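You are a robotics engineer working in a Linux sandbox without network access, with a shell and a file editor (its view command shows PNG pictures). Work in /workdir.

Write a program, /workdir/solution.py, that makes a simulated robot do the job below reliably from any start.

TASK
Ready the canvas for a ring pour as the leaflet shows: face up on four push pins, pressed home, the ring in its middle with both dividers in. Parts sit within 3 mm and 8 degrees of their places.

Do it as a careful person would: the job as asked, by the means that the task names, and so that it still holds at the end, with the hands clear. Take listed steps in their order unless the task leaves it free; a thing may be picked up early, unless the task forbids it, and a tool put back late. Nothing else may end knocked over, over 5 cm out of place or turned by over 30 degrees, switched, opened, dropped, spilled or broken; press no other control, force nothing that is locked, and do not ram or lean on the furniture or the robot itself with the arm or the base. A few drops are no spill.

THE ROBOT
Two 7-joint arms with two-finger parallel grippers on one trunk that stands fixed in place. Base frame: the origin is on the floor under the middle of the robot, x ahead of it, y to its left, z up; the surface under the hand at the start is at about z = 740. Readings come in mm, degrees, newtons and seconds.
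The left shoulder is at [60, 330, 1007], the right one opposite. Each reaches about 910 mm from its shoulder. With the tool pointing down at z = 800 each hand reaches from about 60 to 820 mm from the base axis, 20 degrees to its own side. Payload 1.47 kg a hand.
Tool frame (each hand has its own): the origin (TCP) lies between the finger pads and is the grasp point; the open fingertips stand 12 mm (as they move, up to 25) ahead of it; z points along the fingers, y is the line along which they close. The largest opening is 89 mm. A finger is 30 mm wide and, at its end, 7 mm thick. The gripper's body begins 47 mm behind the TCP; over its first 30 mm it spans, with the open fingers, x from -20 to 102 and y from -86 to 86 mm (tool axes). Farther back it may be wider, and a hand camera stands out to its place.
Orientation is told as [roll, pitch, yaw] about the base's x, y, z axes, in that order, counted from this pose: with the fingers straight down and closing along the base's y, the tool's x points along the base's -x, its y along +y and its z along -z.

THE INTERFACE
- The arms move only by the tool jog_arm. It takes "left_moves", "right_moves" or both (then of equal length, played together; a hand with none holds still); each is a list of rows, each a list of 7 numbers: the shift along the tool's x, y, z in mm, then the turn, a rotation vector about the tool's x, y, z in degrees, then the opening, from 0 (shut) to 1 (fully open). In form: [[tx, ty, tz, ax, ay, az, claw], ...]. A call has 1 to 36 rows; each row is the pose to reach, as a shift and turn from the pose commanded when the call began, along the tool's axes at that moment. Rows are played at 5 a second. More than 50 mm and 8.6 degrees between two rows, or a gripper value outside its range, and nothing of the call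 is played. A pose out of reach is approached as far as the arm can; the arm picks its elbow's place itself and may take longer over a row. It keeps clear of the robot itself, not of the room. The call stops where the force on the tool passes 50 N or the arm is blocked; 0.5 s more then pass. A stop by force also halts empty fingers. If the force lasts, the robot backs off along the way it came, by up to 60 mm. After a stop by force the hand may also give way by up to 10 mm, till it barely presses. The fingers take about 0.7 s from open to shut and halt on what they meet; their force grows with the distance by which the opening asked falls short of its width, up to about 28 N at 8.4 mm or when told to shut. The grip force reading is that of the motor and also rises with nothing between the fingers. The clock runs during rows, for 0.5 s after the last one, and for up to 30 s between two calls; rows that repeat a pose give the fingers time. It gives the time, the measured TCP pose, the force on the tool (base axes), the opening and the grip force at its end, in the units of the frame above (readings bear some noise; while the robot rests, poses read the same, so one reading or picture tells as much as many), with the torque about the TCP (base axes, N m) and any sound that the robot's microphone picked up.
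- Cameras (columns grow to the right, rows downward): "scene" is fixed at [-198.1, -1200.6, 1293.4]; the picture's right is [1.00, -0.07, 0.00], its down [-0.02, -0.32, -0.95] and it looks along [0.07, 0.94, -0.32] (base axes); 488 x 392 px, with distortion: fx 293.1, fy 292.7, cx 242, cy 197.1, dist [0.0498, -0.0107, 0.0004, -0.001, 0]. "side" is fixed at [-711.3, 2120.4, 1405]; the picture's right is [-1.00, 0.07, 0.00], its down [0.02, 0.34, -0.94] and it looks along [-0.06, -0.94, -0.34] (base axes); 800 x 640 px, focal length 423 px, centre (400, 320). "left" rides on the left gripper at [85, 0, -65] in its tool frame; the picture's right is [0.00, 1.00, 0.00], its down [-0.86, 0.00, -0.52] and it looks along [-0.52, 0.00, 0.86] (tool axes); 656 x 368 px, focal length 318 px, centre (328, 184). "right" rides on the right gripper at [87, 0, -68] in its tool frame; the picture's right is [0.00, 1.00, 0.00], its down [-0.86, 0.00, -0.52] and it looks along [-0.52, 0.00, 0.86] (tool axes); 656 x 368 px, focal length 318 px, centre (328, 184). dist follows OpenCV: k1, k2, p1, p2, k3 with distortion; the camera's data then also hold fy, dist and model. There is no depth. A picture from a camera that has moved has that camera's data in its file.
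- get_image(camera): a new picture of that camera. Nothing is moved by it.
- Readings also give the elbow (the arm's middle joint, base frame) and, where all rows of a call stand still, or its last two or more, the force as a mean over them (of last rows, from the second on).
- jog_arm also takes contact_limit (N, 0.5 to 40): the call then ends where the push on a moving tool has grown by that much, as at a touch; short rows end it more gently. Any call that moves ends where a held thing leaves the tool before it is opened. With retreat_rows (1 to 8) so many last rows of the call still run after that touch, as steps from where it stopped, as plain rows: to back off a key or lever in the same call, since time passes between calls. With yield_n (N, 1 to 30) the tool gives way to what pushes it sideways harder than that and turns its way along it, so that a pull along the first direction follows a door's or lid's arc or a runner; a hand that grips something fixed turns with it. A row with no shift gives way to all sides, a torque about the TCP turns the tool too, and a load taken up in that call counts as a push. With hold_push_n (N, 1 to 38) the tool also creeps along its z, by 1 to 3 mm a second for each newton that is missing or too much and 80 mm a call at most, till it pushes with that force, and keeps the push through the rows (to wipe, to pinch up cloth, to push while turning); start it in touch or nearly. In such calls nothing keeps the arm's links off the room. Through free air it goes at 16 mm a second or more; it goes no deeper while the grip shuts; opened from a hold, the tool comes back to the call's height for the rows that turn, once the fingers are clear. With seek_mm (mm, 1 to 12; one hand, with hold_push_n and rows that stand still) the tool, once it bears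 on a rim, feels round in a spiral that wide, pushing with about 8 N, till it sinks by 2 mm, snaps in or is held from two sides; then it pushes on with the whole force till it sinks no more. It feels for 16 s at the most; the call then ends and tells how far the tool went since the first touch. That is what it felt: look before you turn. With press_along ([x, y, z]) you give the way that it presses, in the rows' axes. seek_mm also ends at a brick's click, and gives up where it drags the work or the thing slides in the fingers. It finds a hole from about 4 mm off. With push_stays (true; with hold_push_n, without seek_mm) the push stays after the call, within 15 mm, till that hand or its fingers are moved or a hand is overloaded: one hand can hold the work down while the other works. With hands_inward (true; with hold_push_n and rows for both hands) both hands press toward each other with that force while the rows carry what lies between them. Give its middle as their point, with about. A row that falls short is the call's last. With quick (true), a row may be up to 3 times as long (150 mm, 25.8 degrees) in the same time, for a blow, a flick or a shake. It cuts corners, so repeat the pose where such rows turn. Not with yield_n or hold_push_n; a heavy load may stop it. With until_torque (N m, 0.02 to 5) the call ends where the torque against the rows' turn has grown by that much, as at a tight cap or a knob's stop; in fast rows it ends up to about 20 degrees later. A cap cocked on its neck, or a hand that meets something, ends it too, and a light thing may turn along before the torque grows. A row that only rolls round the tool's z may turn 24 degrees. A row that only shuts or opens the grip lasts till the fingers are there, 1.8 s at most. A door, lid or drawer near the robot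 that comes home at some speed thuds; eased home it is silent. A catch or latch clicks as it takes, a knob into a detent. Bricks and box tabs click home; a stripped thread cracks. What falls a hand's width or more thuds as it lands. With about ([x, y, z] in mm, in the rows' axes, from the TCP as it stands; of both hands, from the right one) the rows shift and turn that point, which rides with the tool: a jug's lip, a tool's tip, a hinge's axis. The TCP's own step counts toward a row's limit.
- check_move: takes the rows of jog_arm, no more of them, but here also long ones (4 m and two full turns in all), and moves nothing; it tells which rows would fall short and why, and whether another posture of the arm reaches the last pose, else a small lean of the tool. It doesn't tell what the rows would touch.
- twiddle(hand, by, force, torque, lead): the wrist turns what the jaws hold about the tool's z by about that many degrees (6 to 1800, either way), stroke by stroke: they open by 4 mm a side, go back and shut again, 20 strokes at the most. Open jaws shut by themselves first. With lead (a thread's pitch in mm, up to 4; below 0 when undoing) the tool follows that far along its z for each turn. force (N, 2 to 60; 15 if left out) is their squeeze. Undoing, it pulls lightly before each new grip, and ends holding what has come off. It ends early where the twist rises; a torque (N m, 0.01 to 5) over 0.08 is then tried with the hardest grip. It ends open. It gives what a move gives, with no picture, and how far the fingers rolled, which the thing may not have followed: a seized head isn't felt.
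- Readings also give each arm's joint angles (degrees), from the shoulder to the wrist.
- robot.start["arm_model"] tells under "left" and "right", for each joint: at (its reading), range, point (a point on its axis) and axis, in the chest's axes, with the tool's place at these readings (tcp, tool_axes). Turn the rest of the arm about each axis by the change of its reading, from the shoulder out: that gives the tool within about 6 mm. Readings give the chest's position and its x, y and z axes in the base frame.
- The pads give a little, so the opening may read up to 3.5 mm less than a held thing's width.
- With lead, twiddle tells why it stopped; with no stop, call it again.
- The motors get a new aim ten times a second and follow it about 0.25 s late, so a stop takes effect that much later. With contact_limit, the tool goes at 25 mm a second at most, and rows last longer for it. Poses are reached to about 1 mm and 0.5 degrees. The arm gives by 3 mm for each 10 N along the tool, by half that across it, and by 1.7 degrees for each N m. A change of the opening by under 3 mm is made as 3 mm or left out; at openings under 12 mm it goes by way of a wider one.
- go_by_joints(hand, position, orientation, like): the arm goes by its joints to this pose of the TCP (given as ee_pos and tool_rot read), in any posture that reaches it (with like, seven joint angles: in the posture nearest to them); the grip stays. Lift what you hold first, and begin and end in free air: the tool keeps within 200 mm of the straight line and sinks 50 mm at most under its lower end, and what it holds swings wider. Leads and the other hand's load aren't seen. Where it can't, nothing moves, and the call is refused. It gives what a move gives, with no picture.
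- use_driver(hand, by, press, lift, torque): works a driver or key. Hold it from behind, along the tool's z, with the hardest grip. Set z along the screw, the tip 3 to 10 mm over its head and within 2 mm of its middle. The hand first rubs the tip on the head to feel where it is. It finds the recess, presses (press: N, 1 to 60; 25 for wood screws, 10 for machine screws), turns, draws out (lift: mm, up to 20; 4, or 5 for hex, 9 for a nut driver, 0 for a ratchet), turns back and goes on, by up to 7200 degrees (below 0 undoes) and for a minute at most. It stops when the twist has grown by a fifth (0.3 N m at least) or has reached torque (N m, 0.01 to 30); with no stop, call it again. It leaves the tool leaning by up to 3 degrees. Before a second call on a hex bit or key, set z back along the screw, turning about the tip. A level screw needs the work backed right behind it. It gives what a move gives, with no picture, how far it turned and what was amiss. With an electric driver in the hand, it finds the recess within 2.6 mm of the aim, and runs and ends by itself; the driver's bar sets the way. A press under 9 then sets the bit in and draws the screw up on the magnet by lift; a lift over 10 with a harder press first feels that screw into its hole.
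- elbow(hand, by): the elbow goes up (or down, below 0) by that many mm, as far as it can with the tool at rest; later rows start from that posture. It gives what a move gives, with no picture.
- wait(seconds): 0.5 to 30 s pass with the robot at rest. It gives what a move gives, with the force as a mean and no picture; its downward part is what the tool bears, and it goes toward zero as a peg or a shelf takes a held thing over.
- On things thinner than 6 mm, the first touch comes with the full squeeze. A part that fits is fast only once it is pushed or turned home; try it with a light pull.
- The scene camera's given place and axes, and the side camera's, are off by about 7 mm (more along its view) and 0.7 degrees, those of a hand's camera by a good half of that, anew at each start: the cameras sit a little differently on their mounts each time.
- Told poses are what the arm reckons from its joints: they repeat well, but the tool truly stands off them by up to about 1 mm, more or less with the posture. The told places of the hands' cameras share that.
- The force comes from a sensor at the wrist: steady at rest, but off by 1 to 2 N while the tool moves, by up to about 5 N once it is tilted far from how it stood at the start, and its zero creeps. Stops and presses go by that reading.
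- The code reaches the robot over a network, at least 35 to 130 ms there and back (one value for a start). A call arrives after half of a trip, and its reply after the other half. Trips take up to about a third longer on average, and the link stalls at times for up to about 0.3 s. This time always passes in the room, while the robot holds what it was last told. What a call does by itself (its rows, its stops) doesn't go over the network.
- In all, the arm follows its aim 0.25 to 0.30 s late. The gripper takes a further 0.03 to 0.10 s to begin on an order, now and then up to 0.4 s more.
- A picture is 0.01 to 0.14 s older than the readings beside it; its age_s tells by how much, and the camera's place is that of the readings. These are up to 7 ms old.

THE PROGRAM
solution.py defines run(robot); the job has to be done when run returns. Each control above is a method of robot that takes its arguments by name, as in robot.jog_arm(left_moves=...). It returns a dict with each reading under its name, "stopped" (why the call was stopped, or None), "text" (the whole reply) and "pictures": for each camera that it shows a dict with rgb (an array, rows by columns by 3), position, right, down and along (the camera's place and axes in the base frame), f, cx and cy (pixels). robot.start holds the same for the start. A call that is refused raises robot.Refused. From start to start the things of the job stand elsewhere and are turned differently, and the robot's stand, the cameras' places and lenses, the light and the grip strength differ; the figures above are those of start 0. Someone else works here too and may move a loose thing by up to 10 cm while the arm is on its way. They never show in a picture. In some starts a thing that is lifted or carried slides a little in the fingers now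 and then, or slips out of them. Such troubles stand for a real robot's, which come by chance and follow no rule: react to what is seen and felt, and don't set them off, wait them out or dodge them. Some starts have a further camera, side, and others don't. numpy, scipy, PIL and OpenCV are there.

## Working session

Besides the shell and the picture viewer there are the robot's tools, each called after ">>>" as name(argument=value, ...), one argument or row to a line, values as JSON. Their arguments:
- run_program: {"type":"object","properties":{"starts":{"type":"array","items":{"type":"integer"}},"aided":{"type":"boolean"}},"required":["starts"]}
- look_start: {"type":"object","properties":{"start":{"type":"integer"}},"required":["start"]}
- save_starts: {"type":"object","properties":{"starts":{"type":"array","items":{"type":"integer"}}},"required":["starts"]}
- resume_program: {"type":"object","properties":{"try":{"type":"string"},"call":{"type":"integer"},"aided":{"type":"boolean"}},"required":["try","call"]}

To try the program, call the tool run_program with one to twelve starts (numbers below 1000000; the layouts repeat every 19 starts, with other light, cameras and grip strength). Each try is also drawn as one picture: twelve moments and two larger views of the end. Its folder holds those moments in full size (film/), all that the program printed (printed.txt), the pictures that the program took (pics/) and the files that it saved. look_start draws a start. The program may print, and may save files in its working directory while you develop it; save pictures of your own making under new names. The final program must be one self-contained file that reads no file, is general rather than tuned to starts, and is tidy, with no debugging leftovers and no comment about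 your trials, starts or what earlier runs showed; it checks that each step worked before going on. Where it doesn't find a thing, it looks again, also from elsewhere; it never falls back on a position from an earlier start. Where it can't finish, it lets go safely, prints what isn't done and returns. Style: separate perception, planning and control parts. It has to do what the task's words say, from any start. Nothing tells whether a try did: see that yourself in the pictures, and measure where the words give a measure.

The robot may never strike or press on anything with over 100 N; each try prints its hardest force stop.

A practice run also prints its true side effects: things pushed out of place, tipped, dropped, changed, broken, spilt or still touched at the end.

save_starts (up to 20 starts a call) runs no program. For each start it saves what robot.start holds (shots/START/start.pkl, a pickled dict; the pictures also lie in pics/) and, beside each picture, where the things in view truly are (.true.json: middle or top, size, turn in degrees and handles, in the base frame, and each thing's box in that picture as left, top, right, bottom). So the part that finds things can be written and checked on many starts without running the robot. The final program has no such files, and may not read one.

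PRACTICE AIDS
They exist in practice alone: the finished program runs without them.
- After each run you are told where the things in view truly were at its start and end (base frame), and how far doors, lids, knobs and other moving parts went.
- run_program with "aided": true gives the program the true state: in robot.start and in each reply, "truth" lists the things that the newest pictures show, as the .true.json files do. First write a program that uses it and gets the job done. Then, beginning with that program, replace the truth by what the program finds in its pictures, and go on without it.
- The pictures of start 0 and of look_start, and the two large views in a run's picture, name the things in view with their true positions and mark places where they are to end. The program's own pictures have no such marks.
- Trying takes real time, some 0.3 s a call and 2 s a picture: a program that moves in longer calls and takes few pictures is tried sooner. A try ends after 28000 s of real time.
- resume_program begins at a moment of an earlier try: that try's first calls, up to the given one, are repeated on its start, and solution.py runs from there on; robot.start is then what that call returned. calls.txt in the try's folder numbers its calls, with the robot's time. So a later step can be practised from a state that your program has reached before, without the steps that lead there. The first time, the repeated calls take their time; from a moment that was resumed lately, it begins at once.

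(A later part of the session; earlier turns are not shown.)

>>> run_program(
  starts=[93,94,95,96,97,98,99,100,101,102,103,86],
  aided=true,
)

```text
start 93: the program ran to its end; ended at 1431 s after 862 calls; force stops 0; side effects: none; picture: runs/043_start93/film.png
truly, at the start (base frame, mm): primed canvas middle [422.0, -10.0, 755.0], turned -90.0 degrees; pouring ring middle [369.0, -309.0, 769.0], turned -33.0 degrees; pink divider middle [463.0, -200.0, 776.0], turned 0.0 degrees; teal divider middle [463.0, -270.0, 776.0], turned 0.0 degrees; canvas work board middle [400.0, -10.0, 751.0], turned -90.0 degrees; leaflet middle [708.0, -21.0, 873.0], turned -86.0 degrees
truly, at the end (base frame, mm): primed canvas middle [416.0, -24.0, 777.0], turned 160.0 degrees; pouring ring middle [415.0, -23.0, 809.0], turned -21.0 degrees; pink divider middle [415.0, -24.0, 818.0], turned -111.0 degrees; teal divider middle [416.0, -24.0, 818.0], turned -21.0 degrees; push pin middle [527.0, 27.0, 762.0], turned -31.0 degrees; push pin middle [467.0, -135.0, 762.0], turned -10.0 degrees; push pin middle [305.0, -75.0, 762.0], turned 12.0 degrees; teal mailer left inner wall middle [385.0, -681.0, 741.0], turned to 0.0 degrees (shut 90.0, open 0.0); teal mailer left wall top middle [385.0, -715.0, 741.0], turned to 0.0 degrees (shut 90.0, open 0.0); teal mailer left outer wall middle [385.0, -750.0, 741.0], turned to -0.0 degrees (shut 90.0, open 0.0)
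truly, parts that move: teal mailer left inner wall turns from 90 (shut) to 0 (open) degrees: 0 at the start, 0 to 0 on the way, 0 at the end; teal mailer left wall top turns from 90 (shut) to 0 (open) degrees: 0 at the start, 0 to 0 on the way, 0 at the end; teal mailer left outer wall turns from 90 (shut) to 0 (open) degrees: -0 at the start, -0 to -0 on the way, -0 at the end; teal mailer left front ear turns from 90 (shut) to 0 (open) degrees: -0 at the start, -0 to -0 on the way, -0 at the end

start 94: the program ran to its end; ended at 1545 s after 991 calls; force stops 0; side effects: none; picture: runs/043_start94/film.png
truly, at the start (base frame, mm): primed canvas middle [472.0, 90.0, 755.0], turned -90.0 degrees; pouring ring middle [570.0, -240.0, 769.0], turned -54.0 degrees; pink divider middle [513.0, -100.0, 776.0], turned 0.0 degrees; teal divider middle [513.0, -170.0, 776.0], turned 0.0 degrees; push pin middle [533.0, 398.0, 755.0], turned 85.0 degrees; push pin middle [557.0, 272.0, 755.0], turned 12.0 degrees; push pin middle [328.0, 219.0, 755.0], turned 163.0 degrees; push pin middle [570.0, 219.0, 755.0], turned 27.0 degrees; canvas work board middle [450.0, 90.0, 751.0], turned -90.0 degrees; leaflet middle [756.0, 174.0, 873.0], turned -93.0 degrees
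truly, at the end (base frame, mm): primed canvas middle [470.0, 84.0, 777.0], turned -90.0 degrees; pouring ring middle [469.0, 84.0, 809.0], turned -89.0 degrees; pink divider middle [470.0, 84.0, 818.0], turned -89.0 degrees; teal divider middle [470.0, 84.0, 818.0], turned -179.0 degrees; push pin middle [383.0, 169.0, 762.0], turned 80.0 degrees; push pin middle [384.0, -3.0, 762.0], turned 100.0 degrees; push pin middle [556.0, -2.0, 763.0], turned 169.0 degrees; teal mailer left inner wall middle [435.0, -581.0, 741.0], turned to 0.0 degrees (shut 90.0, open 0.0); teal mailer left wall top middle [435.0, -615.0, 741.0], turned to 0.0 degrees (shut 90.0, open 0.0); teal mailer left outer wall middle [435.0, -650.0, 741.0], turned to -0.0 degrees (shut 90.0, open 0.0)
truly, parts that move: teal mailer left inner wall turns from 90 (shut) to 0 (open) degrees: 0 at the start, 0 to 0 on the way, 0 at the end; teal mailer left wall top turns from 90 (shut) to 0 (open) degrees: 0 at the start, 0 to 0 on the way, 0 at the end; teal mailer left outer wall turns from 90 (shut) to 0 (open) degrees: -0 at the start, -0 to -0 on the way, -0 at the end; teal mailer left front ear turns from 90 (shut) to 0 (open) degrees: -0 at the start, -0 to -0 on the way, -0 at the end; teal mailer left back ear turns from 90 (shut) to 0 (open) degrees: 0 at the start, 0 to 0 on the way, 0 at the end; teal mailer left lid wing turns from 90 (shut) to 0 (open) degrees: 0 at the start, 0 to 0 on the way, 0 at the end

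start 95: the program ran to its end; ended at 1285 s after 780 calls; force stops 0; side effects: none; picture: runs/043_start95/film.png
truly, at the start (base frame, mm): primed canvas middle [422.0, -10.0, 755.0], turned -90.0 degrees; pouring ring middle [287.0, -213.0, 769.0], turned 61.0 degrees; pink divider middle [463.0, -200.0, 776.0], turned 0.0 degrees; teal divider middle [463.0, -270.0, 776.0], turned 0.0 degrees; push pin middle [330.0, 211.0, 755.0], turned -171.0 degrees; push pin middle [494.0, 264.0, 755.0], turned 45.0 degrees; push pin middle [483.0, 211.0, 755.0], turned -32.0 degrees; push pin middle [390.0, 345.0, 755.0], turned 27.0 degrees; canvas work board middle [400.0, -10.0, 751.0], turned -90.0 degrees; leaflet middle [697.0, 4.0, 873.0], turned -96.0 degrees
truly, at the end (base frame, mm): primed canvas middle [410.0, -6.0, 777.0], turned -105.0 degrees; pouring ring middle [410.0, -7.0, 809.0], turned 74.0 degrees; pink divider middle [411.0, -8.0, 818.0], turned -106.0 degrees; teal divider middle [411.0, -8.0, 818.0], turned 164.0 degrees; push pin middle [304.0, -66.0, 762.0], turned 86.0 degrees; push pin middle [471.0, -112.0, 762.0], turned 153.0 degrees; teal mailer left inner wall middle [385.0, -681.0, 741.0], turned to 0.0 degrees (shut 90.0, open 0.0); teal mailer left wall top middle [385.0, -715.0, 741.0], turned to 0.0 degrees (shut 90.0, open 0.0); teal mailer left outer wall middle [385.0, -750.0, 741.0], turned to -0.0 degrees (shut 90.0, open 0.0)
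truly, parts that move: teal mailer left inner wall turns from 90 (shut) to 0 (open) degrees: 0 at the start, 0 to 0 on the way, 0 at the end; teal mailer left wall top turns from 90 (shut) to 0 (open) degrees: 0 at the start, 0 to 0 on the way, 0 at the end; teal mailer left outer wall turns from 90 (shut) to 0 (open) degrees: -0 at the start, -0 to -0 on the way, -0 at the end

start 96: the program ran to its end; ended at 1158 s after 711 calls; force stops 0; side effects: none; picture: runs/043_start96/film.png
truly, at the start (base frame, mm): primed canvas middle [472.0, 90.0, 755.0], turned -90.0 degrees; pouring ring middle [340.0, -152.0, 769.0], turned -13.0 degrees; pink divider middle [513.0, -100.0, 776.0], turned 0.0 degrees; teal divider middle [513.0, -170.0, 776.0], turned 0.0 degrees; push pin middle [471.0, -40.0, 755.0], turned 115.0 degrees; push pin middle [382.0, 414.0, 755.0], turned -150.0 degrees; canvas work board middle [450.0, 90.0, 751.0], turned -90.0 degrees; leaflet middle [766.0, 52.0, 873.0], turned -100.0 degrees
truly, at the end (base frame, mm): primed canvas middle [468.0, 83.0, 777.0], turned -90.0 degrees; pouring ring middle [469.0, 83.0, 809.0], turned 0.0 degrees; pink divider middle [469.0, 83.0, 818.0], turned -90.0 degrees; teal divider middle [469.0, 82.0, 818.0], turned 0.0 degrees; push pin middle [382.0, -4.0, 762.0], turned 146.0 degrees; teal mailer left inner wall middle [435.0, -581.0, 741.0], turned to 0.0 degrees (shut 90.0, open 0.0); teal mailer left wall top middle [435.0, -615.0, 741.0], turned to 0.0 degrees (shut 90.0, open 0.0); teal mailer left outer wall middle [435.0, -650.0, 741.0], turned to -0.0 degrees (shut 90.0, open 0.0)
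truly, parts that move: teal mailer left inner wall turns from 90 (shut) to 0 (open) degrees: 0 at the start, 0 to 0 on the way, 0 at the end; teal mailer left wall top turns from 90 (shut) to 0 (open) degrees: 0 at the start, 0 to 0 on the way, 0 at the end; teal mailer left outer wall turns from 90 (shut) to 0 (open) degrees: -0 at the start, -0 to -0 on the way, -0 at the end

start 97: the program ran to its end; ended at 1232 s after 774 calls; force stops 0; side effects: none; picture: runs/043_start97/film.png
truly, at the start (base frame, mm): primed canvas middle [472.0, 40.0, 755.0], turned -90.0 degrees; pouring ring middle [364.0, -225.0, 769.0], turned 98.0 degrees; pink divider middle [513.0, -150.0, 776.0], turned 0.0 degrees; teal divider middle [513.0, -220.0, 776.0], turned 0.0 degrees; push pin middle [535.0, 197.0, 755.0], turned 20.0 degrees; push pin middle [433.0, 385.0, 755.0], turned 95.0 degrees; push pin middle [294.0, 116.0, 755.0], turned 167.0 degrees; push pin middle [340.0, 59.0, 755.0], turned -112.0 degrees; canvas work board middle [450.0, 40.0, 751.0], turned -90.0 degrees; leaflet middle [757.0, 36.0, 873.0], turned -81.0 degrees
truly, at the end (base frame, mm): primed canvas middle [472.0, 31.0, 777.0], turned -91.0 degrees; pouring ring middle [472.0, 32.0, 809.0], turned 87.0 degrees; pink divider middle [472.0, 32.0, 818.0], turned -93.0 degrees; teal divider middle [473.0, 32.0, 818.0], turned -3.0 degrees; push pin middle [560.0, 116.0, 762.0], turned 82.0 degrees; push pin middle [388.0, 119.0, 762.0], turned 77.0 degrees; push pin middle [385.0, -53.0, 762.0], turned 99.0 degrees; push pin middle [557.0, -56.0, 762.0], turned 81.0 degrees; teal mailer left inner wall middle [435.0, -631.0, 741.0], turned to 0.0 degrees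 (shut 90.0, open 0.0); teal mailer left wall top middle [435.0, -665.0, 741.0], turned to 0.0 degrees (shut 90.0, open 0.0); teal mailer left outer wall middle [435.0, -700.0, 741.0], turned to -0.0 degrees (shut 90.0, open 0.0)
truly, parts that move: teal mailer left inner wall turns from 90 (shut) to 0 (open) degrees: 0 at the start, 0 to 0 on the way, 0 at the end; teal mailer left outer wall turns from 90 (shut) to 0 (open) degrees: -0 at the start, -0 to -0 on the way, -0 at the end; teal mailer left wall top turns from 90 (shut) to 0 (open) degrees: 0 at the start, 0 to 0 on the way, 0 at the end

start 98: the program ran to its end; ended at 1110 s after 725 calls; force stops 0; side effects: none; picture: runs/043_start98/film.png
truly, at the start (base frame, mm): primed canvas middle [465.0, -21.0, 755.0], turned -89.0 degrees; pouring ring middle [459.0, -337.0, 769.0], turned -6.0 degrees; pink divider middle [507.0, -211.0, 776.0], turned 1.0 degrees; teal divider middle [508.0, -281.0, 776.0], turned 1.0 degrees; push pin middle [351.0, 307.0, 755.0], turned 118.0 degrees; push pin middle [388.0, 200.0, 755.0], turned -148.0 degrees; push pin middle [453.0, 331.0, 755.0], turned 37.0 degrees; push pin middle [445.0, 286.0, 755.0], turned 62.0 degrees; canvas work board middle [443.0, -21.0, 751.0], turned -89.0 degrees; leaflet middle [733.0, 117.0, 873.0], turned -90.0 degrees
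truly, at the end (base frame, mm): primed canvas middle [463.0, -21.0, 777.0], turned 117.0 degrees; pouring ring middle [463.0, -21.0, 809.0], turned 27.0 degrees; pink divider middle [463.0, -21.0, 818.0], turned -63.0 degrees; teal divider middle [463.0, -20.0, 818.0], turned 27.0 degrees; push pin middle [347.0, 16.0, 762.0], turned -69.0 degrees; push pin middle [500.0, 95.0, 762.0], turned -28.0 degrees; push pin middle [579.0, -59.0, 762.0], turned -73.0 degrees; push pin middle [425.0, -137.0, 762.0], turned -29.0 degrees; teal mailer left inner wall middle [435.0, -631.0, 741.0], turned to 0.0 degrees (shut 90.0, open 0.0); teal mailer left wall top middle [435.0, -665.0, 741.0], turned to 0.0 degrees (shut 90.0, open 0.0); teal mailer left outer wall middle [435.0, -700.0, 741.0], turned to -0.0 degrees (shut 90.0, open 0.0); teal mailer left front ear middle [349.0, -710.0, 741.0], turned to -0.0 degrees (shut 90.0, open 0.0); teal mailer left back ear middle [522.0, -710.0, 741.0], turned to 0.0 degrees (shut 90.0, open 0.0)
truly, parts that move: teal mailer left inner wall turns from 90 (shut) to 0 (open) degrees: 0 at the start, 0 to 0 on the way, 0 at the end; teal mailer left outer wall turns from 90 (shut) to 0 (open) degrees: -0 at the start, -0 to -0 on the way, -0 at the end; teal mailer left front ear turns from 90 (shut) to 0 (open) degrees: -0 at the start, -0 to -0 on the way, -0 at the end; teal mailer left back ear turns from 90 (shut) to 0 (open) degrees: 0 at the start, 0 to 0 on the way, 0 at the end; teal mailer left wall top turns from 90 (shut) to 0 (open) degrees: 0 at the start, 0 to 0 on the way, 0 at the end; teal mailer left lid wing turns from 90 (shut) to 0 (open) degrees: 0 at the start, 0 to 0 on the way, 0 at the end

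start 99: the program ran to its end; ended at 1316 s after 781 calls; force stops 0; side effects: none; picture: runs/043_start99/film.png
truly, at the start (base frame, mm): primed canvas middle [465.0, 82.0, 755.0], turned -91.0 degrees; pouring ring middle [324.0, -160.0, 769.0], turned -170.0 degrees; pink divider middle [504.0, -109.0, 776.0], turned -1.0 degrees; teal divider middle [503.0, -179.0, 776.0], turned -1.0 degrees; push pin middle [496.0, 407.0, 755.0], turned -154.0 degrees; canvas work board middle [443.0, 82.0, 751.0], turned -91.0 degrees; leaflet middle [763.0, 104.0, 873.0], turned -93.0 degrees
truly, at the end (base frame, mm): primed canvas middle [462.0, 75.0, 777.0], turned -90.0 degrees; pouring ring middle [462.0, 76.0, 809.0], turned -179.0 degrees; pink divider middle [462.0, 76.0, 818.0], turned -89.0 degrees; teal divider middle [463.0, 76.0, 818.0], turned 1.0 degrees; push pin middle [376.0, -12.0, 762.0], turned -167.0 degrees; teal mailer left inner wall middle [435.0, -581.0, 741.0], turned to 0.0 degrees (shut 90.0, open 0.0); teal mailer left wall top middle [435.0, -615.0, 741.0], turned to 0.0 degrees (shut 90.0, open 0.0); teal mailer left outer wall middle [435.0, -650.0, 741.0], turned to -0.0 degrees (shut 90.0, open 0.0); teal mailer left front ear middle [349.0, -660.0, 741.0], turned to -0.0 degrees (shut 90.0, open 0.0)
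truly, parts that move: teal mailer left inner wall turns from 90 (shut) to 0 (open) degrees: 0 at the start, 0 to 0 on the way, 0 at the end; teal mailer left wall top turns from 90 (shut) to 0 (open) degrees: 0 at the start, 0 to 0 on the way, 0 at the end; teal mailer left outer wall turns from 90 (shut) to 0 (open) degrees: -0 at the start, -0 to -0 on the way, -0 at the end; teal mailer left front ear turns from 90 (shut) to 0 (open) degrees: -0 at the start, -0 to -0 on the way, -0 at the end

start 100: the program ran to its end; ended at 1084 s after 676 calls; force stops 0; side effects: none; picture: runs/043_start100/film.png
truly, at the start (base frame, mm): primed canvas middle [472.0, -60.0, 755.0], turned -90.0 degrees; pouring ring middle [433.0, -279.0, 769.0], turned -152.0 degrees; pink divider middle [513.0, -250.0, 776.0], turned 0.0 degrees; teal divider middle [513.0, -320.0, 776.0], turned 0.0 degrees; push pin middle [603.0, 62.0, 755.0], turned -30.0 degrees; push pin middle [475.0, 273.0, 755.0], turned 117.0 degrees; push pin middle [468.0, 98.0, 755.0], turned 83.0 degrees; push pin middle [586.0, 163.0, 755.0], turned 173.0 degrees; canvas work board middle [450.0, -60.0, 751.0], turned -90.0 degrees; leaflet middle [758.0, -10.0, 873.0], turned -84.0 degrees
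truly, at the end (base frame, mm): primed canvas middle [470.0, -66.0, 777.0], turned -89.0 degrees; pouring ring middle [471.0, -66.0, 809.0], turned -179.0 degrees; pink divider middle [471.0, -67.0, 818.0], turned 91.0 degrees; teal divider middle [471.0, -67.0, 818.0], turned 1.0 degrees; push pin middle [386.0, -153.0, 762.0], turned 74.0 degrees; push pin middle [555.0, 22.0, 762.0], turned 78.0 degrees; push pin middle [558.0, -151.0, 762.0], turned -146.0 degrees; push pin middle [383.0, 19.0, 762.0], turned 101.0 degrees; teal mailer left inner wall middle [435.0, -731.0, 741.0], turned to 0.0 degrees (shut 90.0, open 0.0); teal mailer left wall top middle [435.0, -765.0, 741.0], turned to 0.0 degrees (shut 90.0, open 0.0); teal mailer left outer wall middle [435.0, -800.0, 741.0], turned to -0.0 degrees (shut 90.0, open 0.0)
truly, parts that move: teal mailer left inner wall turns from 90 (shut) to 0 (open) degrees: 0 at the start, 0 to 0 on the way, 0 at the end; teal mailer left wall top turns from 90 (shut) to 0 (open) degrees: 0 at the start, 0 to 0 on the way, 0 at the end; teal mailer left outer wall turns from 90 (shut) to 0 (open) degrees: -0 at the start, -0 to -0 on the way, -0 at the end

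start 101: the program ran to its end; ended at 1062 s after 641 calls; force stops 0; side effects: none; picture: runs/043_start101/film.png
truly, at the start (base frame, mm): primed canvas middle [516.0, -128.0, 755.0], turned -89.0 degrees; pouring ring middle [558.0, -478.0, 769.0], turned -179.0 degrees; pink divider middle [559.0, -317.0, 776.0], turned 1.0 degrees; teal divider middle [560.0, -387.0, 776.0], turned 1.0 degrees; push pin middle [589.0, 187.0, 755.0], turned 90.0 degrees; push pin middle [502.0, 190.0, 755.0], turned 115.0 degrees; push pin middle [367.0, 22.0, 755.0], turned -139.0 degrees; push pin middle [380.0, 87.0, 755.0], turned -127.0 degrees; canvas work board middle [494.0, -128.0, 751.0], turned -89.0 degrees
truly, at the end (base frame, mm): primed canvas middle [511.0, -134.0, 777.0], turned -89.0 degrees; pouring ring middle [512.0, -133.0, 809.0], turned 178.0 degrees; pink divider middle [512.0, -134.0, 818.0], turned -92.0 degrees; teal divider middle [513.0, -133.0, 818.0], turned 178.0 degrees; push pin middle [426.0, -222.0, 762.0], turned 102.0 degrees; teal mailer left inner wall middle [485.0, -781.0, 741.0], turned to 0.0 degrees (shut 90.0, open 0.0); teal mailer left wall top middle [485.0, -815.0, 741.0], turned to 0.0 degrees (shut 90.0, open 0.0); teal mailer left front ear middle [399.0, -860.0, 741.0], turned to -0.0 degrees (shut 90.0, open 0.0); teal mailer left outer wall middle [485.0, -850.0, 741.0], turned to -0.0 degrees (shut 90.0, open 0.0)
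truly, parts that move: teal mailer left inner wall turns from 90 (shut) to 0 (open) degrees: 0 at the start, 0 to 0 on the way, 0 at the end; teal mailer left wall top turns from 90 (shut) to 0 (open) degrees: 0 at the start, 0 to 0 on the way, 0 at the end; teal mailer left front ear turns from 90 (shut) to 0 (open) degrees: -0 at the start, -0 to -0 on the way, -0 at the end; teal mailer left outer wall turns from 90 (shut) to 0 (open) degrees: -0 at the start, -0 to -0 on the way, -0 at the end; teal mailer left back ear turns from 90 (shut) to 0 (open) degrees: 0 at the start, 0 to 0 on the way, 0 at the end; teal mailer left lid wing turns from 90 (shut) to 0 (open) degrees: 0 at the start, 0 to 0 on the way, 0 at the end

start 102: the program ran to its end; ended at 1607 s after 985 calls; force stops 1, the hardest at 50 N; side effects: none; picture: runs/043_start102/film.png
truly, at the start (base frame, mm): primed canvas middle [470.0, 2.0, 755.0], turned -90.0 degrees; pouring ring middle [345.0, -175.0, 769.0], turned 160.0 degrees; pink divider middle [510.0, -188.0, 776.0], turned 0.0 degrees; teal divider middle [510.0, -258.0, 776.0], turned 0.0 degrees; push pin middle [318.0, 65.0, 755.0], turned 94.0 degrees; push pin middle [573.0, 167.0, 755.0], turned -126.0 degrees; push pin middle [540.0, 174.0, 755.0], turned -86.0 degrees; canvas work board middle [448.0, 2.0, 751.0], turned -90.0 degrees; leaflet middle [760.0, -21.0, 873.0], turned -96.0 degrees
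truly, at the end (base frame, mm): primed canvas middle [464.0, -8.0, 777.0], turned 153.0 degrees; pouring ring middle [463.0, -7.0, 809.0], turned 153.0 degrees; pink divider middle [463.0, -7.0, 817.0], turned -117.0 degrees; teal divider middle [462.0, -7.0, 817.0], turned 153.0 degrees; push pin middle [579.0, 30.0, 762.0], turned -15.0 degrees; push pin middle [348.0, -46.0, 762.0], turned -37.0 degrees; push pin middle [501.0, -124.0, 762.0], turned -38.0 degrees; teal mailer left inner wall middle [435.0, -681.0, 741.0], turned to 0.0 degrees (shut 90.0, open 0.0); teal mailer left wall top middle [435.0, -715.0, 741.0], turned to 0.0 degrees (shut 90.0, open 0.0)
truly, parts that move: teal mailer left inner wall turns from 90 (shut) to 0 (open) degrees: 0 at the start, 0 to 0 on the way, 0 at the end; teal mailer left wall top turns from 90 (shut) to 0 (open) degrees: 0 at the start, 0 to 0 on the way, 0 at the end

start 103: the program ran to its end; ended at 1541 s after 953 calls; force stops 0; side effects: none; picture: runs/043_start103/film.png
truly, at the start (base frame, mm): primed canvas middle [414.0, -71.0, 755.0], turned -90.0 degrees; pouring ring middle [303.0, -319.0, 769.0], turned 34.0 degrees; pink divider middle [454.0, -261.0, 776.0], turned 0.0 degrees; teal divider middle [454.0, -331.0, 776.0], turned 0.0 degrees; push pin middle [450.0, 275.0, 755.0], turned 11.0 degrees; push pin middle [345.0, 270.0, 755.0], turned 85.0 degrees; canvas work board middle [392.0, -71.0, 751.0], turned -90.0 degrees; leaflet middle [719.0, -52.0, 873.0], turned -92.0 degrees
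truly, at the end (base frame, mm): primed canvas middle [409.0, -78.0, 778.0], turned -90.0 degrees; pouring ring middle [409.0, -79.0, 810.0], turned -1.0 degrees; pink divider middle [409.0, -79.0, 818.0], turned 89.0 degrees; teal divider middle [408.0, -80.0, 818.0], turned 179.0 degrees; push pin middle [322.0, -164.0, 762.0], turned 169.0 degrees; push pin middle [494.0, -165.0, 762.0], turned 79.0 degrees; teal mailer left inner wall middle [385.0, -731.0, 741.0], turned to 0.0 degrees (shut 90.0, open 0.0); teal mailer left wall top middle [385.0, -765.0, 741.0], turned to 0.0 degrees (shut 90.0, open 0.0); teal mailer left outer wall middle [385.0, -800.0, 741.0], turned to -0.0 degrees (shut 90.0, open 0.0)
truly, parts that move: teal mailer left inner wall turns from 90 (shut) to 0 (open) degrees: 0 at the start, 0 to 0 on the way, 0 at the end; teal mailer left wall top turns from 90 (shut) to 0 (open) degrees: 0 at the start, 0 to 0 on the way, 0 at the end; teal mailer left outer wall turns from 90 (shut) to 0 (open) degrees: -0 at the start, -0 to -0 on the way, -0 at the end; teal mailer left front ear turns from 90 (shut) to 0 (open) degrees: -0 at the start, -0 to -0 on the way, -0 at the end

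start 86: the program ran to its end; ended at 1193 s after 775 calls; force stops 0; side effects: none; picture: runs/043_start86/film.png
truly, at the start (base frame, mm): primed canvas middle [466.0, -101.0, 755.0], turned -90.0 degrees; pouring ring middle [415.0, -373.0, 769.0], turned -166.0 degrees; pink divider middle [507.0, -290.0, 776.0], turned 0.0 degrees; teal divider middle [507.0, -360.0, 776.0], turned 0.0 degrees; push pin middle [445.0, 35.0, 755.0], turned 158.0 degrees; push pin middle [538.0, 140.0, 755.0], turned -31.0 degrees; push pin middle [506.0, 78.0, 755.0], turned 176.0 degrees; push pin middle [303.0, 44.0, 755.0], turned 103.0 degrees; canvas work board middle [444.0, -101.0, 751.0], turned -90.0 degrees; leaflet middle [754.0, -173.0, 873.0], turned -97.0 degrees
truly, at the end (base frame, mm): primed canvas middle [458.0, -107.0, 777.0], turned -90.0 degrees; pouring ring middle [458.0, -109.0, 809.0], turned 179.0 degrees; pink divider middle [458.0, -109.0, 818.0], turned -91.0 degrees; teal divider middle [458.0, -109.0, 818.0], turned -1.0 degrees; push pin middle [372.0, -193.0, 762.0], turned -73.0 degrees; teal mailer left inner wall middle [435.0, -781.0, 741.0], turned to 0.0 degrees (shut 90.0, open 0.0); teal mailer left wall top middle [435.0, -815.0, 741.0], turned to 0.0 degrees (shut 90.0, open 0.0)
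truly, parts that move: teal mailer left inner wall turns from 90 (shut) to 0 (open) degrees: 0 at the start, 0 to 0 on the way, 0 at the end; teal mailer left wall top turns from 90 (shut) to 0 (open) degrees: 0 at the start, 0 to 0 on the way, 0 at the end; teal mailer left outer wall turns from 90 (shut) to 0 (open) degrees: -0 at the start, -0 to -0 on the way, -0 at the end
```

```bash
cd /workdir && python sm.py 043 | cut -c1-520; grep -n -i -B3 -A2 "force on the tool\|50 N\|passed 50" runs/043_start102/trace.txt | cut -c1-330 | head -24
```

```text
043_start86 1193s ring 2.0 -1 z 777 809 818 818 tilt 180 0 yaw 179 89 
    234 *Pin | 476 *Pin | 695 *Ring [-23,-133,769] y-173 t0 | 792 *pink [48,-184,776] y0 t0 | 846 *pink [48,-185,776] y0 t3 | 981 *teal [38,-254,784] y1 t38 | 1042 right hand held has slipped out
043_start93 1431s ring 1.4 -1 z 777 809 818 818 tilt 180 0 yaw 89 179 
    255 *Pin | 307 *Pin | 704 *Body [402,56,848] y-78 t86 | 810 *Body [471,-20,777] y170 t180 | 952 *pink [45,-205,763] y-1 t90 | 1000 left hand didn't reach its aim | 1054 left hand didn't reach its aim | 1109 left hand didn't reach its aim | 1180 *pink [24,-52,787] y18 t90
043_start94 1545s ring 1.0 1 z 777 809 818 818 tilt 180 0 yaw 1 91 
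    180 *Pin | 556 *Pin | 819 *Ring [101,-323,769] y-54 t0 | 868 *Ring [101,-324,769] y-54 t0 | 968 *pink [44,-183,776] y0 t0 | 1039 *pink [0,6,816] y-59 t5 | 1260 *teal [43,-254,776] y0 t2 | 1322 *teal [70,-130,747] y-89 t90 | 1385 left hand held has slipped out
043_start95 1284s ring 1.0 -1 z 777 809 818 818 tilt 180 0 yaw 179 89 
    382 *Pin | 710 *Body [418,-8,801] y-89 t28 | 782 *Body [408,-26,813] y-106 t155 | 858 *Ring [-8,-10,809] y75 t0 | 1037 *teal [53,-264,776] y0 t0 | 1102 *teal [41,45,788] y-54 t90
043_start96 1158s ring 1.0 0 z 777 809 818 818 tilt 180 0 yaw 0 90 
    299 *Pin | 878 *pink [45,-183,776] y-1 t0 | 933 *pink [44,-183,776] y-1 t0
043_start97 1232s ring 1.0 -2 z 777 809 818 818 tilt 180 0 yaw 178 88 
    559 *Body [471,37,755] y-91 t0 | 598 *Body [470,37,755] y-90 t0 | 780 *pink [45,-180,776] y0 t0 | 836 *pink [38,-127,747] y0 t90 | 895 left hand held has slipped out | 965 left hand held has slipped out
043_start98 1110s ring 0.0 0 z 777 809 818 818 tilt 180 0 yaw 0 90 
    530 *Pin | 677 left hand held has slipped out | 798 right hand held has slipped out | 857 *pink [-3,-5,849] y5 t51 | 906 *pink [-4,-6,845] y23 t50
043_start99 1316s ring 1.0 1 z 777 809 818 818 tilt 180 0 yaw 1 91 
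    345 a pin has been moved | 397 *Pin | 598 *Pin | 782 *Body [463,79,755] y-89 t0 | 1060 *teal [52,-143,756] y-5 t106 | 1132 *teal [9,76,787] y-175 t90
043_start100 1084s ring 1.0 0 z 777 809 818 818 tilt 180 0 yaw 0 90 
    320 a pin has been moved | 595 right hand held has slipped out | 774 *pink [30,-130,747] y1 t90 | 834 *pink [31,-133,747] y3 t90
043_start101 1062s ring 1.4 -3 z 777 809 818 818 tilt 180 0 yaw 177 87 
    138 *Pin | 812 *teal [80,-136,747] y-103 t90 | 863 *teal [79,-136,747] y-103 t90
043_start102 1607s ring 1.4 0 z 777 809 817 817 tilt 180 0 yaw 90 0 
    253 *Pin | 631 *Pin | 697 right hand was stopped as it pushed | 852 *Body [495,-20,777] y159 t180 | 989 *pink [17,-66,816] y-26 t0 | 1077 right hand held has slipped out | 1138 *pink [5,-84,787] y-16 t90 | 1341 *teal [29,-58,787] y-29 t90 | 1399 left hand held has slipped out | 1463 *teal [25,-67,787] y-26 t90
043_start103 1541s ring 1.0 -1 z 778 810 818 818 tilt 180 0 yaw 179 89 
    249 *Pin | 295 left hand held has slipped out | 672 left hand held has slipped out | 812 *Ring [-74,-167,769] y23 t0 | 868 *Ring [-74,-158,769] y22 t0 | 973 right hand held has slipped out | 1030 right hand held has slipped out | 1095 *pink [24,-68,788] y-1 t90 | 1152 *pink [24,-70,788] y-1 t90 | 1317 *teal [44,-252,776] y0 t0 | 1374 *teal [45,-133,747] y3 t90
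276-  [408.7] l n7  at [512.4, 100.2, 804.6] [0.3, 0.2, -30.3] F [0.4, -0.2, -0.2] T [0.03, 0.05, 0.01] w 18.9 24.4 q [36, 20, -9, 119, 4, 40, 173] lag  
277-  [412.3] l n15  at [466.6, -11.6, 805.5] [0.1, -0.1, -105.1] F [0.3, 0.0, -0.3] T [0.0, 0.05, 0.0] w 18.9 24.4 q [34, 24, 5, 113, -3, 42, 117] lag  
278-  [413.3] l n2  at [467.0, -11.6, 787.4] [0.1, -0.2, -105.0] F [0.2, -0.5, 0.2] T [0.06, 0.02, 0.01] w 18.3 25.1 q [34, 26, 5, 114, -3, 39, 117] lag  
279:  [415.4] l n7 {'contact_limit': 3.0} at [466.1, -11.5, 777.6] [0.0, -0.1, -105.0] F [0.3, -0.3, 0.9] T [0.07, 0.05, 0.01] w 18.9 25.3 q [35, 27, 5, 114, -3, 38, 117] lag  stopped in row 7 (left hand): the force on the tool changed by as much as was asked; the commanded pose now lies on the row's line, as far along as the to
280-  [416.2] l n1  at [466.1, -11.5, 777.6] [0.0, -0.1, -105.0] F [0.3, -0.3, 0.4] T [0.07, 0.03, 0.01] w 18.9 24.9 q [35, 27, 5, 114, -3, 38, 117] lag  
281-  [417.8] l n4  at [467.0, -11.4, 777.7] [0.0, -0.1, -105.0] F [0.5, -0.3, 0.1] T [0.04, 0.07, 0.01] w 32.4 0.2 q [34, 27, 5, 114, -3, 38, 117] lag  
--
374-  [543.0] l n5  at [506.0, 118.7, 803.6] [0.1, -0.1, 162.9] F [0.6, 0.0, -0.1] T [-0.01, 0.08, 0.01] w 18.9 24.4 q [10, 19, 14, 122, -7, 39, 13] lag  
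375-  [548.1] l n22  at [472.1, -0.4, 803.1] [0.1, -0.1, -90.5] F [0.5, -0.2, 0.0] T [0.03, 0.07, 0.01] w 18.9 24.9 q [39, 23, 0, 114, 0, 41, 128] lag  
376-  [549.1] l n2  at [472.2, -0.4, 787.8] [0.1, -0.1, -90.6] F [0.4, -0.1, 0.2] T [0.01, 0.05, 0.01] w 18.9 24.8 q [39, 25, 0, 114, 0, 39, 128] lag  
377:  [551.0] l n7 {'contact_limit': 3.0} at [472.2, -0.5, 778.9] [0.1, -0.1, -90.6] F [0.6, 0.1, 0.7] T [0.02, 0.09, 0.01] w 18.9 25.6 q [39, 26, 0, 115, 0, 38, 128] lag  stopped in row 7 (left hand): the force on the tool changed by as much as was asked; the commanded pose now lies on the row's line, as far along as the tool g
378-  [551.8] l n1  at [472.3, -0.6, 778.9] [0.1, -0.1, -90.6] F [0.5, 0.1, 0.6] T [0.01, 0.09, 0.01] w 18.9 24.6 q [39, 26, 0, 114, 0, 38, 128] lag  
379-  [553.5] l n4  at [472.3, -0.6, 778.9] [0.1, -0.1, -90.6] F [0.5, -0.3, 0.2] T [0.04, 0.06, 0.01] w 32.7 0.2 q [39, 26, 0, 114, 0, 38, 128] lag  
--
487-  [693.8] r n2  at [382.2, -84.2, 795.2] [0.0, -0.2, 90.1] F [0.2, 0.1, 2.2] T [-0.04, -0.1, 0.0] w 15.6 25.2 q [-74, -16, 113, 141, 27, 35, 107] lag  
488-  [694.8] r n2  at [382.1, -84.3, 793.3] [0.0, -0.2, 90.1] F [-1.8, -1.0, 10.3] T [-0.04, -0.04, 0.0] w 15.6 24.8 q [-74, -16, 114, 141, 27, 34, 106] lag  
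489-  [695.9] r n2  at [382.8, -84.3, 792.4] [0.1, -0.2, 90.2] F [-0.8, 0.2, 4.2] T [0.01, -0.1, 0.0] w 15.3 24.6 q [-75, -17, 114, 141, 28, 35, 106] lag  
490:  [697.4] r n2  at [382.8, -84.6, 792.3] [0.1, -0.2, 90.1] F [0.2, 0.4, 0.8] T [0.07, -0.1, -0.01] w 15.3 24.4 q [-75, -17, 114, 141, 28, 35, 106] lag  stops so far: 1, the hardest at 50 N | stopped in row 2 (right hand): the force on the tool passed its limit at 50 N (the readings are from after the stop); the commanded pos
491-MISS the right hand was stopped as it pushed
492:  [699.0] l n0 {'rest': 1.0} at [383.9, 8.7, 867.1] [0.1, -38.2, -90.3] F [-0.3, -0.5, -0.8] T [-0.03, -0.07, 0.03] w 88.8 0.0 q [-59, 14, 98, 145, 51, 19, 79] lag [-0.19  0.42  0.1 ] stops so far: 1, the hardest at 50 N
493-   TRUTH primed canvas [469.0, 0.0, 755.0] -90.0 0 [746.0, 764.0]
494-   TRUTH pouring ring [345.0, -175.0, 769.0] 160.0 0 [746.0, 792.0]
--
500-   TRUTH push pin [383.0, 87.0, 770.0] 101.0 1 [754.0, 786.0]
```

```bash
cd /workdir && sed -n 470,491p runs/043_start102/trace.txt | sed -E 's/ q \[[^]]*\] lag//' | cut -c1-420; sed -n 498,503p runs/043_start102/trace.txt; grep -h "^pressed" runs/04[03]_*/trace.txt | awk '{print int($2),int($3),$4}' | sort -n | uniq -c | awk '{printf "%s×(%s,%s,%s) ",$1,$2,$3,$4}'
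```

```text
  [667.4] l n19  at [382.5, -71.9, 870.1] [-0.5, 15.1, 89.5] F [0.2, -0.1, -0.3] T [0.0, 0.02, -0.01] w 88.8 0.1  
  [668.5] l n0 {'rest': 0.5} at [382.7, -72.3, 870.5] [-0.2, 15.2, 89.8] F [0.2, -0.1, -0.3] T [-0.01, 0.02, -0.01] w 88.8 0.0 [ 0.1  -0.07  0.16] 
frame [470.72   1.07 764.  ] -0.6432280784404993 0.4722222222222222
pin [383.58 -84.29 765.76] [-0.03 -0.02 -1.  ] 0.93
block [451.03 233.31 758.  ] -0.40112963243022176 0.0
  [670.2] l n1  at [382.2, -72.2, 880.6] [-0.3, 15.2, 89.7] F [0.2, -0.3, -0.3] T [0.02, 0.0, -0.01] w 88.8 0.2  
  [676.3] l n27  at [384.1, -5.9, 880.3] [20.0, -28.4, -126.8] F [0.0, -0.6, -0.8] T [0.0, -0.02, 0.0] w 88.8 0.1  
  [678.9] l n10  at [383.8, 8.8, 881.2] [0.1, -38.2, -90.2] F [-0.6, -0.8, -0.9] T [0.0, -0.1, 0.05] w 88.8 0.1  
  [679.7] l n1  at [384.0, 8.7, 867.0] [0.1, -38.3, -90.3] F [-0.5, -0.9, -1.0] T [0.0, -0.09, 0.06] w 88.8 0.0  
  [684.1] r n19  at [383.7, -84.0, 931.6] [-0.1, -0.2, 90.1] F [0.2, -0.1, 0.3] T [-0.02, 0.0, -0.01] w 31.5 0.1  
  [685.5] r n4  at [383.3, -83.7, 830.3] [0.0, -0.2, 90.2] F [-0.5, 0.3, 0.5] T [-0.04, -0.08, 0.01] w 31.5 0.0  
  [686.4] r n1  at [383.5, -84.7, 824.6] [0.0, 0.2, 89.6] F [-0.3, 0.1, 0.5] T [-0.05, -0.06, 0.0] w 31.5 0.0  
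  [687.2] r n1  at [384.2, -83.9, 816.8] [0.0, -0.2, 90.1] F [-0.3, -0.4, 0.1] T [0.02, -0.07, -0.01] w 31.5 0.1  
  [689.0] r n6 {'contact_limit': 4.0} at [382.4, -84.3, 798.9] [0.1, -0.2, 90.1] F [-0.1, -0.1, 0.5] T [-0.01, -0.02, -0.01] w 31.5 0.0  
  [690.6] r n4  at [382.3, -84.2, 799.0] [0.1, -0.2, 90.1] F [-0.7, 0.0, 1.0] T [-0.05, -0.03, -0.01] w 15.6 24.6  
  [691.8] r n2  at [383.7, -83.6, 798.4] [0.0, -0.2, 90.2] F [-1.4, -1.0, 10.2] T [-0.08, -0.07, -0.01] w 15.6 24.9  
  [692.8] r n2  at [383.2, -84.2, 797.6] [0.0, -0.3, 90.1] F [0.0, 0.2, 7.0] T [-0.05, -0.02, 0.0] w 15.6 24.6  
  [693.8] r n2  at [382.2, -84.2, 795.2] [0.0, -0.2, 90.1] F [0.2, 0.1, 2.2] T [-0.04, -0.1, 0.0] w 15.6 25.2  
  [694.8] r n2  at [382.1, -84.3, 793.3] [0.0, -0.2, 90.1] F [-1.8, -1.0, 10.3] T [-0.04, -0.04, 0.0] w 15.6 24.8  
  [695.9] r n2  at [382.8, -84.3, 792.4] [0.1, -0.2, 90.2] F [-0.8, 0.2, 4.2] T [0.01, -0.1, 0.0] w 15.3 24.6  
  [697.4] r n2  at [382.8, -84.6, 792.3] [0.1, -0.2, 90.1] F [0.2, 0.4, 0.8] T [0.07, -0.1, -0.01] w 15.3 24.4  stops so far: 1, the hardest at 50 N | stopped in row 2 (right hand): the force on the tool passed its limit at 50 N (the readings are from after the stop); the commanded pose is now the measured one
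MISS the right hand was stopped as it pushed
   TRUTH push pin [555.0, -86.0, 770.0] 92.0 0 [754.0, 786.0]
   TRUTH push pin [383.0, -85.0, 770.0] 102.0 2 [753.0, 786.0]
   TRUTH push pin [383.0, 87.0, 770.0] 101.0 1 [754.0, 786.0]
   TRUTH canvas work board [448.0, 2.0, 751.0] -90.0 0 [740.0, 762.0]
   TRUTH leaflet [760.0, -21.0, 873.0] -96.0 0 [740.0, 1005.0]
  [700.7] l n0 {'rest': 1.0} at [383.9, 8.7, 867.1] [0.1, -38.2, -90.3] F [-0.4, -0.3, -0.8] T [-0.05, -0.07, 0.04] w 88.8 0.1 q [-59, 14, 98, 145, 51, 19, 79] lag [-0.19  0.42  0.1 ] stops so far: 1, the hardest at 50 N
1×(0,10,True) 1×(0,9,True) 3×(1,10,True) 1×(1,9,True) 1×(2,10,True) 1×(3,8,True) 1×(3,9,True) 1×(4,10,True) 1×(5,10,True) 1×(5,12,True) 3×(5,9,True) 3×(6,10,True) 1×(6,9,True) 1×(8,10,True) 1×(9,10,True) 1×(9,9,True) 1×(10,10,True) 8×(11,10,True) 2×(11,8,True) 13×(11,9,True) 14×(12,10,True) 1×(12,11,True) 1×(12,8,True) 15×(12,9,True) 11×(13,10,True) 1×(13,11,True) 1×(13,9,True) 1×(14,10,True) 1×(14,11,True) 1×(14,9,True) 1×(15,10,True) 2×(17,10,True) 1×(32,17,False) 1×(33,16,False) 
```

```bash
cd /workdir && awk '/^  \[(97[5-9]|9[89][0-9]|100[0-2])\./,0' runs/043_start93/trace.txt | head -22 | sed -E 's/ T \[[^]]*\]//; s/ lag//' | cut -c1-330; echo; awk '/^  \[(114[0-9]|115[0-9])\./,0' runs/043_start93/trace.txt | head -22 | sed -E 's/ T \[[^]]*\]//; s/ lag//' | cut -c1-200
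```

```text
  [975.7] r n19  at [460.7, -246.8, 885.3] [0.1, 4.6, 89.9] F [0.6, 0.6, -0.7] w 88.8 0.0 q [43, -4, -29, 135, -8, 50, 110]  
  [976.8] r n0 {'rest': 0.5} at [460.6, -246.9, 885.2] [0.2, 4.6, 90.0] F [0.4, 0.7, -0.5] w 88.3 0.1 q [43, -4, -29, 135, -8, 50, 110] [ 0.63 -0.61  0.02] 
  [982.9] r n27  at [460.1, -219.0, 885.2] [-1.8, 2.8, -121.8] F [0.2, 0.8, -0.7] w 88.3 0.1 q [57, -5, -42, 136, -1, 47, -42]  
  [985.6] r n10  at [460.3, -213.1, 885.2] [-0.2, 5.0, -90.0] F [0.3, 0.6, -0.8] w 88.3 0.0 q [58, -5, -44, 136, 1, 46, -76]  
  [986.7] r n0 {'rest': 0.5} at [460.5, -213.0, 885.3] [-0.2, 5.0, -90.1] F [0.4, 0.6, -0.8] w 88.3 0.1 q [58, -5, -44, 136, 1, 46, -76] [ 0.53 -0.74  0.12] 
  stray 60.0 [ 460.81 -228.73  763.41] [-0.02 -0.02  1.  ] [0.02 1.   0.02] 0.81 0.92
  stray 60.0 [ 460.81 -228.73  763.41] [-0.02 -0.02  1.  ] [0.02 1.   0.02] 0.81 0.92
  stray 60.0 [ 460.81 -228.73  763.41] [-0.02 -0.02  1.  ] [0.02 1.   0.02] 0.81 0.92
  stray 60.0 [ 460.81 -228.73  763.41] [-0.02 -0.02  1.  ] [0.02 1.   0.02] 0.81 0.92
  stray 60.0 [ 460.81 -228.73  763.41] [-0.02 -0.02  1.  ] [0.02 1.   0.02] 0.81 0.92
  stray 40.0 [ 458.86 -227.25  780.63] [-0.18  0.89  0.41] [ 0.13  0.43 -0.89] 0.29 0.32
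  stray 20.0 [ 461.21 -226.93  761.66] [ 0.1  -0.99  0.08] [ 0.09 -0.07 -0.99] 0.17 0.17
slot 1.1483288 0.0
stray 60.0 [ 460.81 -228.73  763.41] [ 0. -0.  1.] [0.02 1.   0.  ] 0.8077920426443482
  [989.1] r n4  at [459.9, -213.0, 950.9] [-0.2, 5.0, -90.1] F [0.3, 1.1, -0.7] w 88.3 0.0 q [61, -13, -44, 130, -5, 58, -69]  
  [990.4] r n3  at [460.7, -212.9, 1000.6] [-0.1, 5.0, -90.1] F [0.5, 0.8, -0.9] w 88.3 0.0 q [60, -16, -42, 124, -6, 66, -68]  
  [992.8] r n0 {'unwind': array([-18., -36.,  -3., 136.,   2.,  70., -20.])} at [379.7, -439.0, 1059.8] [-0.1, 10.2, 179.7] F [0.4, 0.8, -0.9] w 88.3 0.0 q [-18, -35, -2, 136, 2, 70, -20] [ -80.27 -226.74   59.39] 
  [993.6] r n1  at [380.7, -438.9, 1061.2] [0.3, 9.6, -179.6] F [0.5, 0.8, -0.9] w 88.3 0.1 q [-18, -35, -2, 135, 1, 70, -20]  
  [998.7] l n22  at [445.3, -189.3, 950.5] [0.0, 12.1, -90.9] F [-0.3, 0.1, 0.3] w 60.4 0.1 q [49, 56, 22, 34, -24, 101, 149]  
  [1000.1] l n3  at [456.3, -205.8, 896.7] [0.1, 11.9, -91.1] F [-0.4, 0.0, 0.1] w 60.4 0.0 q [52, 68, 19, 20, -24, 101, 147]  
MISS the left hand didn't reach its aim
  [1001.7] l n0 {'rest': 1.0} at [456.7, -205.9, 897.6] [0.1, 11.8, -91.0] F [-0.3, 0.1, 0.0] w 60.4 0.0 q [52, 68, 19, 20, -24, 101, 147] [ 0.4 -0.1  0.9] 

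  [1140.1] r n0 {'rest': 0.5} at [461.2, -246.2, 885.5] [-0.1, 4.8, 90.1] F [0.5, 1.1, -0.7] w 88.3 0.0 q [19, -4, -5, 135, -6, 49, 108] [1.2  0.02 0.32] 
  [1146.3] r n27  at [461.1, -217.9, 885.4] [-1.5, 2.9, -121.5] F [0.4, 0.9, -0.8] w 88.8 0.0 q [24, -4, -10, 136, 3, 46, -46]  
  [1148.9] r n10  at [460.4, -211.5, 885.6] [-0.1, 4.9, -89.9] F [0.1, 1.1, -0.8] w 88.3 0.0 q [25, -4, -11, 136, 5, 46, -79]  
  [1150.0] r n0 {'rest': 0.5} at [460.6, -211.4, 885.8] [0.0, 4.9, -90.0] F [0.3, 1.1, -0.8] w 88.3 0.2 q [25, -4, -11, 136, 5, 46, -79] [0.6  0.78 0.62] 
  stray 60.0 [ 460.77 -228.6   763.48] [ 0.   -0.01  1.  ] [0.03 1.   0.01] 0.82 0.92
  stray 60.0 [ 460.77 -228.6   763.49] [ 0.   -0.01  1.  ] [0.03 1.   0.01] 0.82 0.92
  stray 60.0 [ 460.77 -228.6   763.48] [ 0.   -0.01  1.  ] [0.03 1.   0.01] 0.82 0.92
  stray 60.0 [ 460.76 -228.6   763.49] [ 0.   -0.01  1.  ] [0.03 1.   0.01] 0.82 0.92
  stray 60.0 [ 460.77 -228.6   763.48] [ 0.   -0.01  1.  ] [0.03 1.   0.01] 0.82 0.92
  stray 40.0 [ 460.58 -212.58  766.16] [ 0.25 -0.07 -0.97] [ 0.02  1.   -0.06] 0.46 0.52
  stray 20.0 [ 461.32 -224.88  761.69] [ 0.11 -0.98 -0.14] [ 0.09  0.15 -0.98] 0.19 0.16
slot 1.2163328 0.0
stray 60.0 [ 460.77 -228.6   763.48] [ 0. -0.  1.] [0.03 1.   0.  ] 0.8215202346524596
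  [1152.5] r n4  at [460.4, -211.8, 950.9] [0.0, 4.9, -90.0] F [0.5, 1.4, -0.5] w 88.3 0.0 q [31, -10, -16, 130, 2, 57, -76]  
  [1157.0] r n19  at [379.7, -439.5, 1059.8] [-0.1, 10.1, 179.9] F [0.2, 1.2, -0.8] w 88.3 0.1 q [0, -37, -15, 135, -7, 70, -11]  
  [1162.3] l n22  at [444.4, -187.8, 952.3] [0.0, 11.8, -91.6] F [-0.5, 0.2, 0.4] w 60.4 0.1 q [47, 54, 24, 38, -25, 100, 150]  
  [1163.8] l n3  at [458.3, -208.4, 889.6] [0.1, 11.6, -91.6] F [-0.3, 0.3, 0.2] w 60.4 0.1 q [52, 68, 19, 22, -24, 100, 147]  
  [1165.1] l n3  at [458.3, -208.2, 830.5] [0.2, 11.6, -91.6] F [-0.7, 0.0, 0.5] w 60.4 0.1 q [50, 62, 15, 42, -19, 85, 149]  
  [1166.1] l n2  at [461.6, -211.1, 811.6] [0.2, 12.0, -91.6] F [-0.1, 0.1, 0.8] w 60.4 0.0 q [50, 66, 14, 38, -20, 86, 149]  
  [1167.1] l n1  at [460.8, -208.6, 803.1] [-0.3, 12.2, -91.7] F [-0.2, 0.4, 0.0] w 60.4 0.0 q [50, 66, 14, 39, -19, 85, 149]  
  [1168.6] l n4 {'contact_limit': 4.0} at [461.7, -207.3, 792.0] [-0.3, 12.2, -91.7] F [0.0, -0.2, 0.8] w 60.4 0.0 q [50, 66, 14, 42, -19, 83, 149]  
  [1170.7] l n8 {'contact_limit': 2.0} at [461.9, -207.1, 785.4] [-0.3, 12.2, -91.7] F [-0.4, 0.2, 0.5] w 60.4 0.1 q [50, 67, 14, 42, -19, 82, 149]  stopped in row 8 (left hand): the force on the tool
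```

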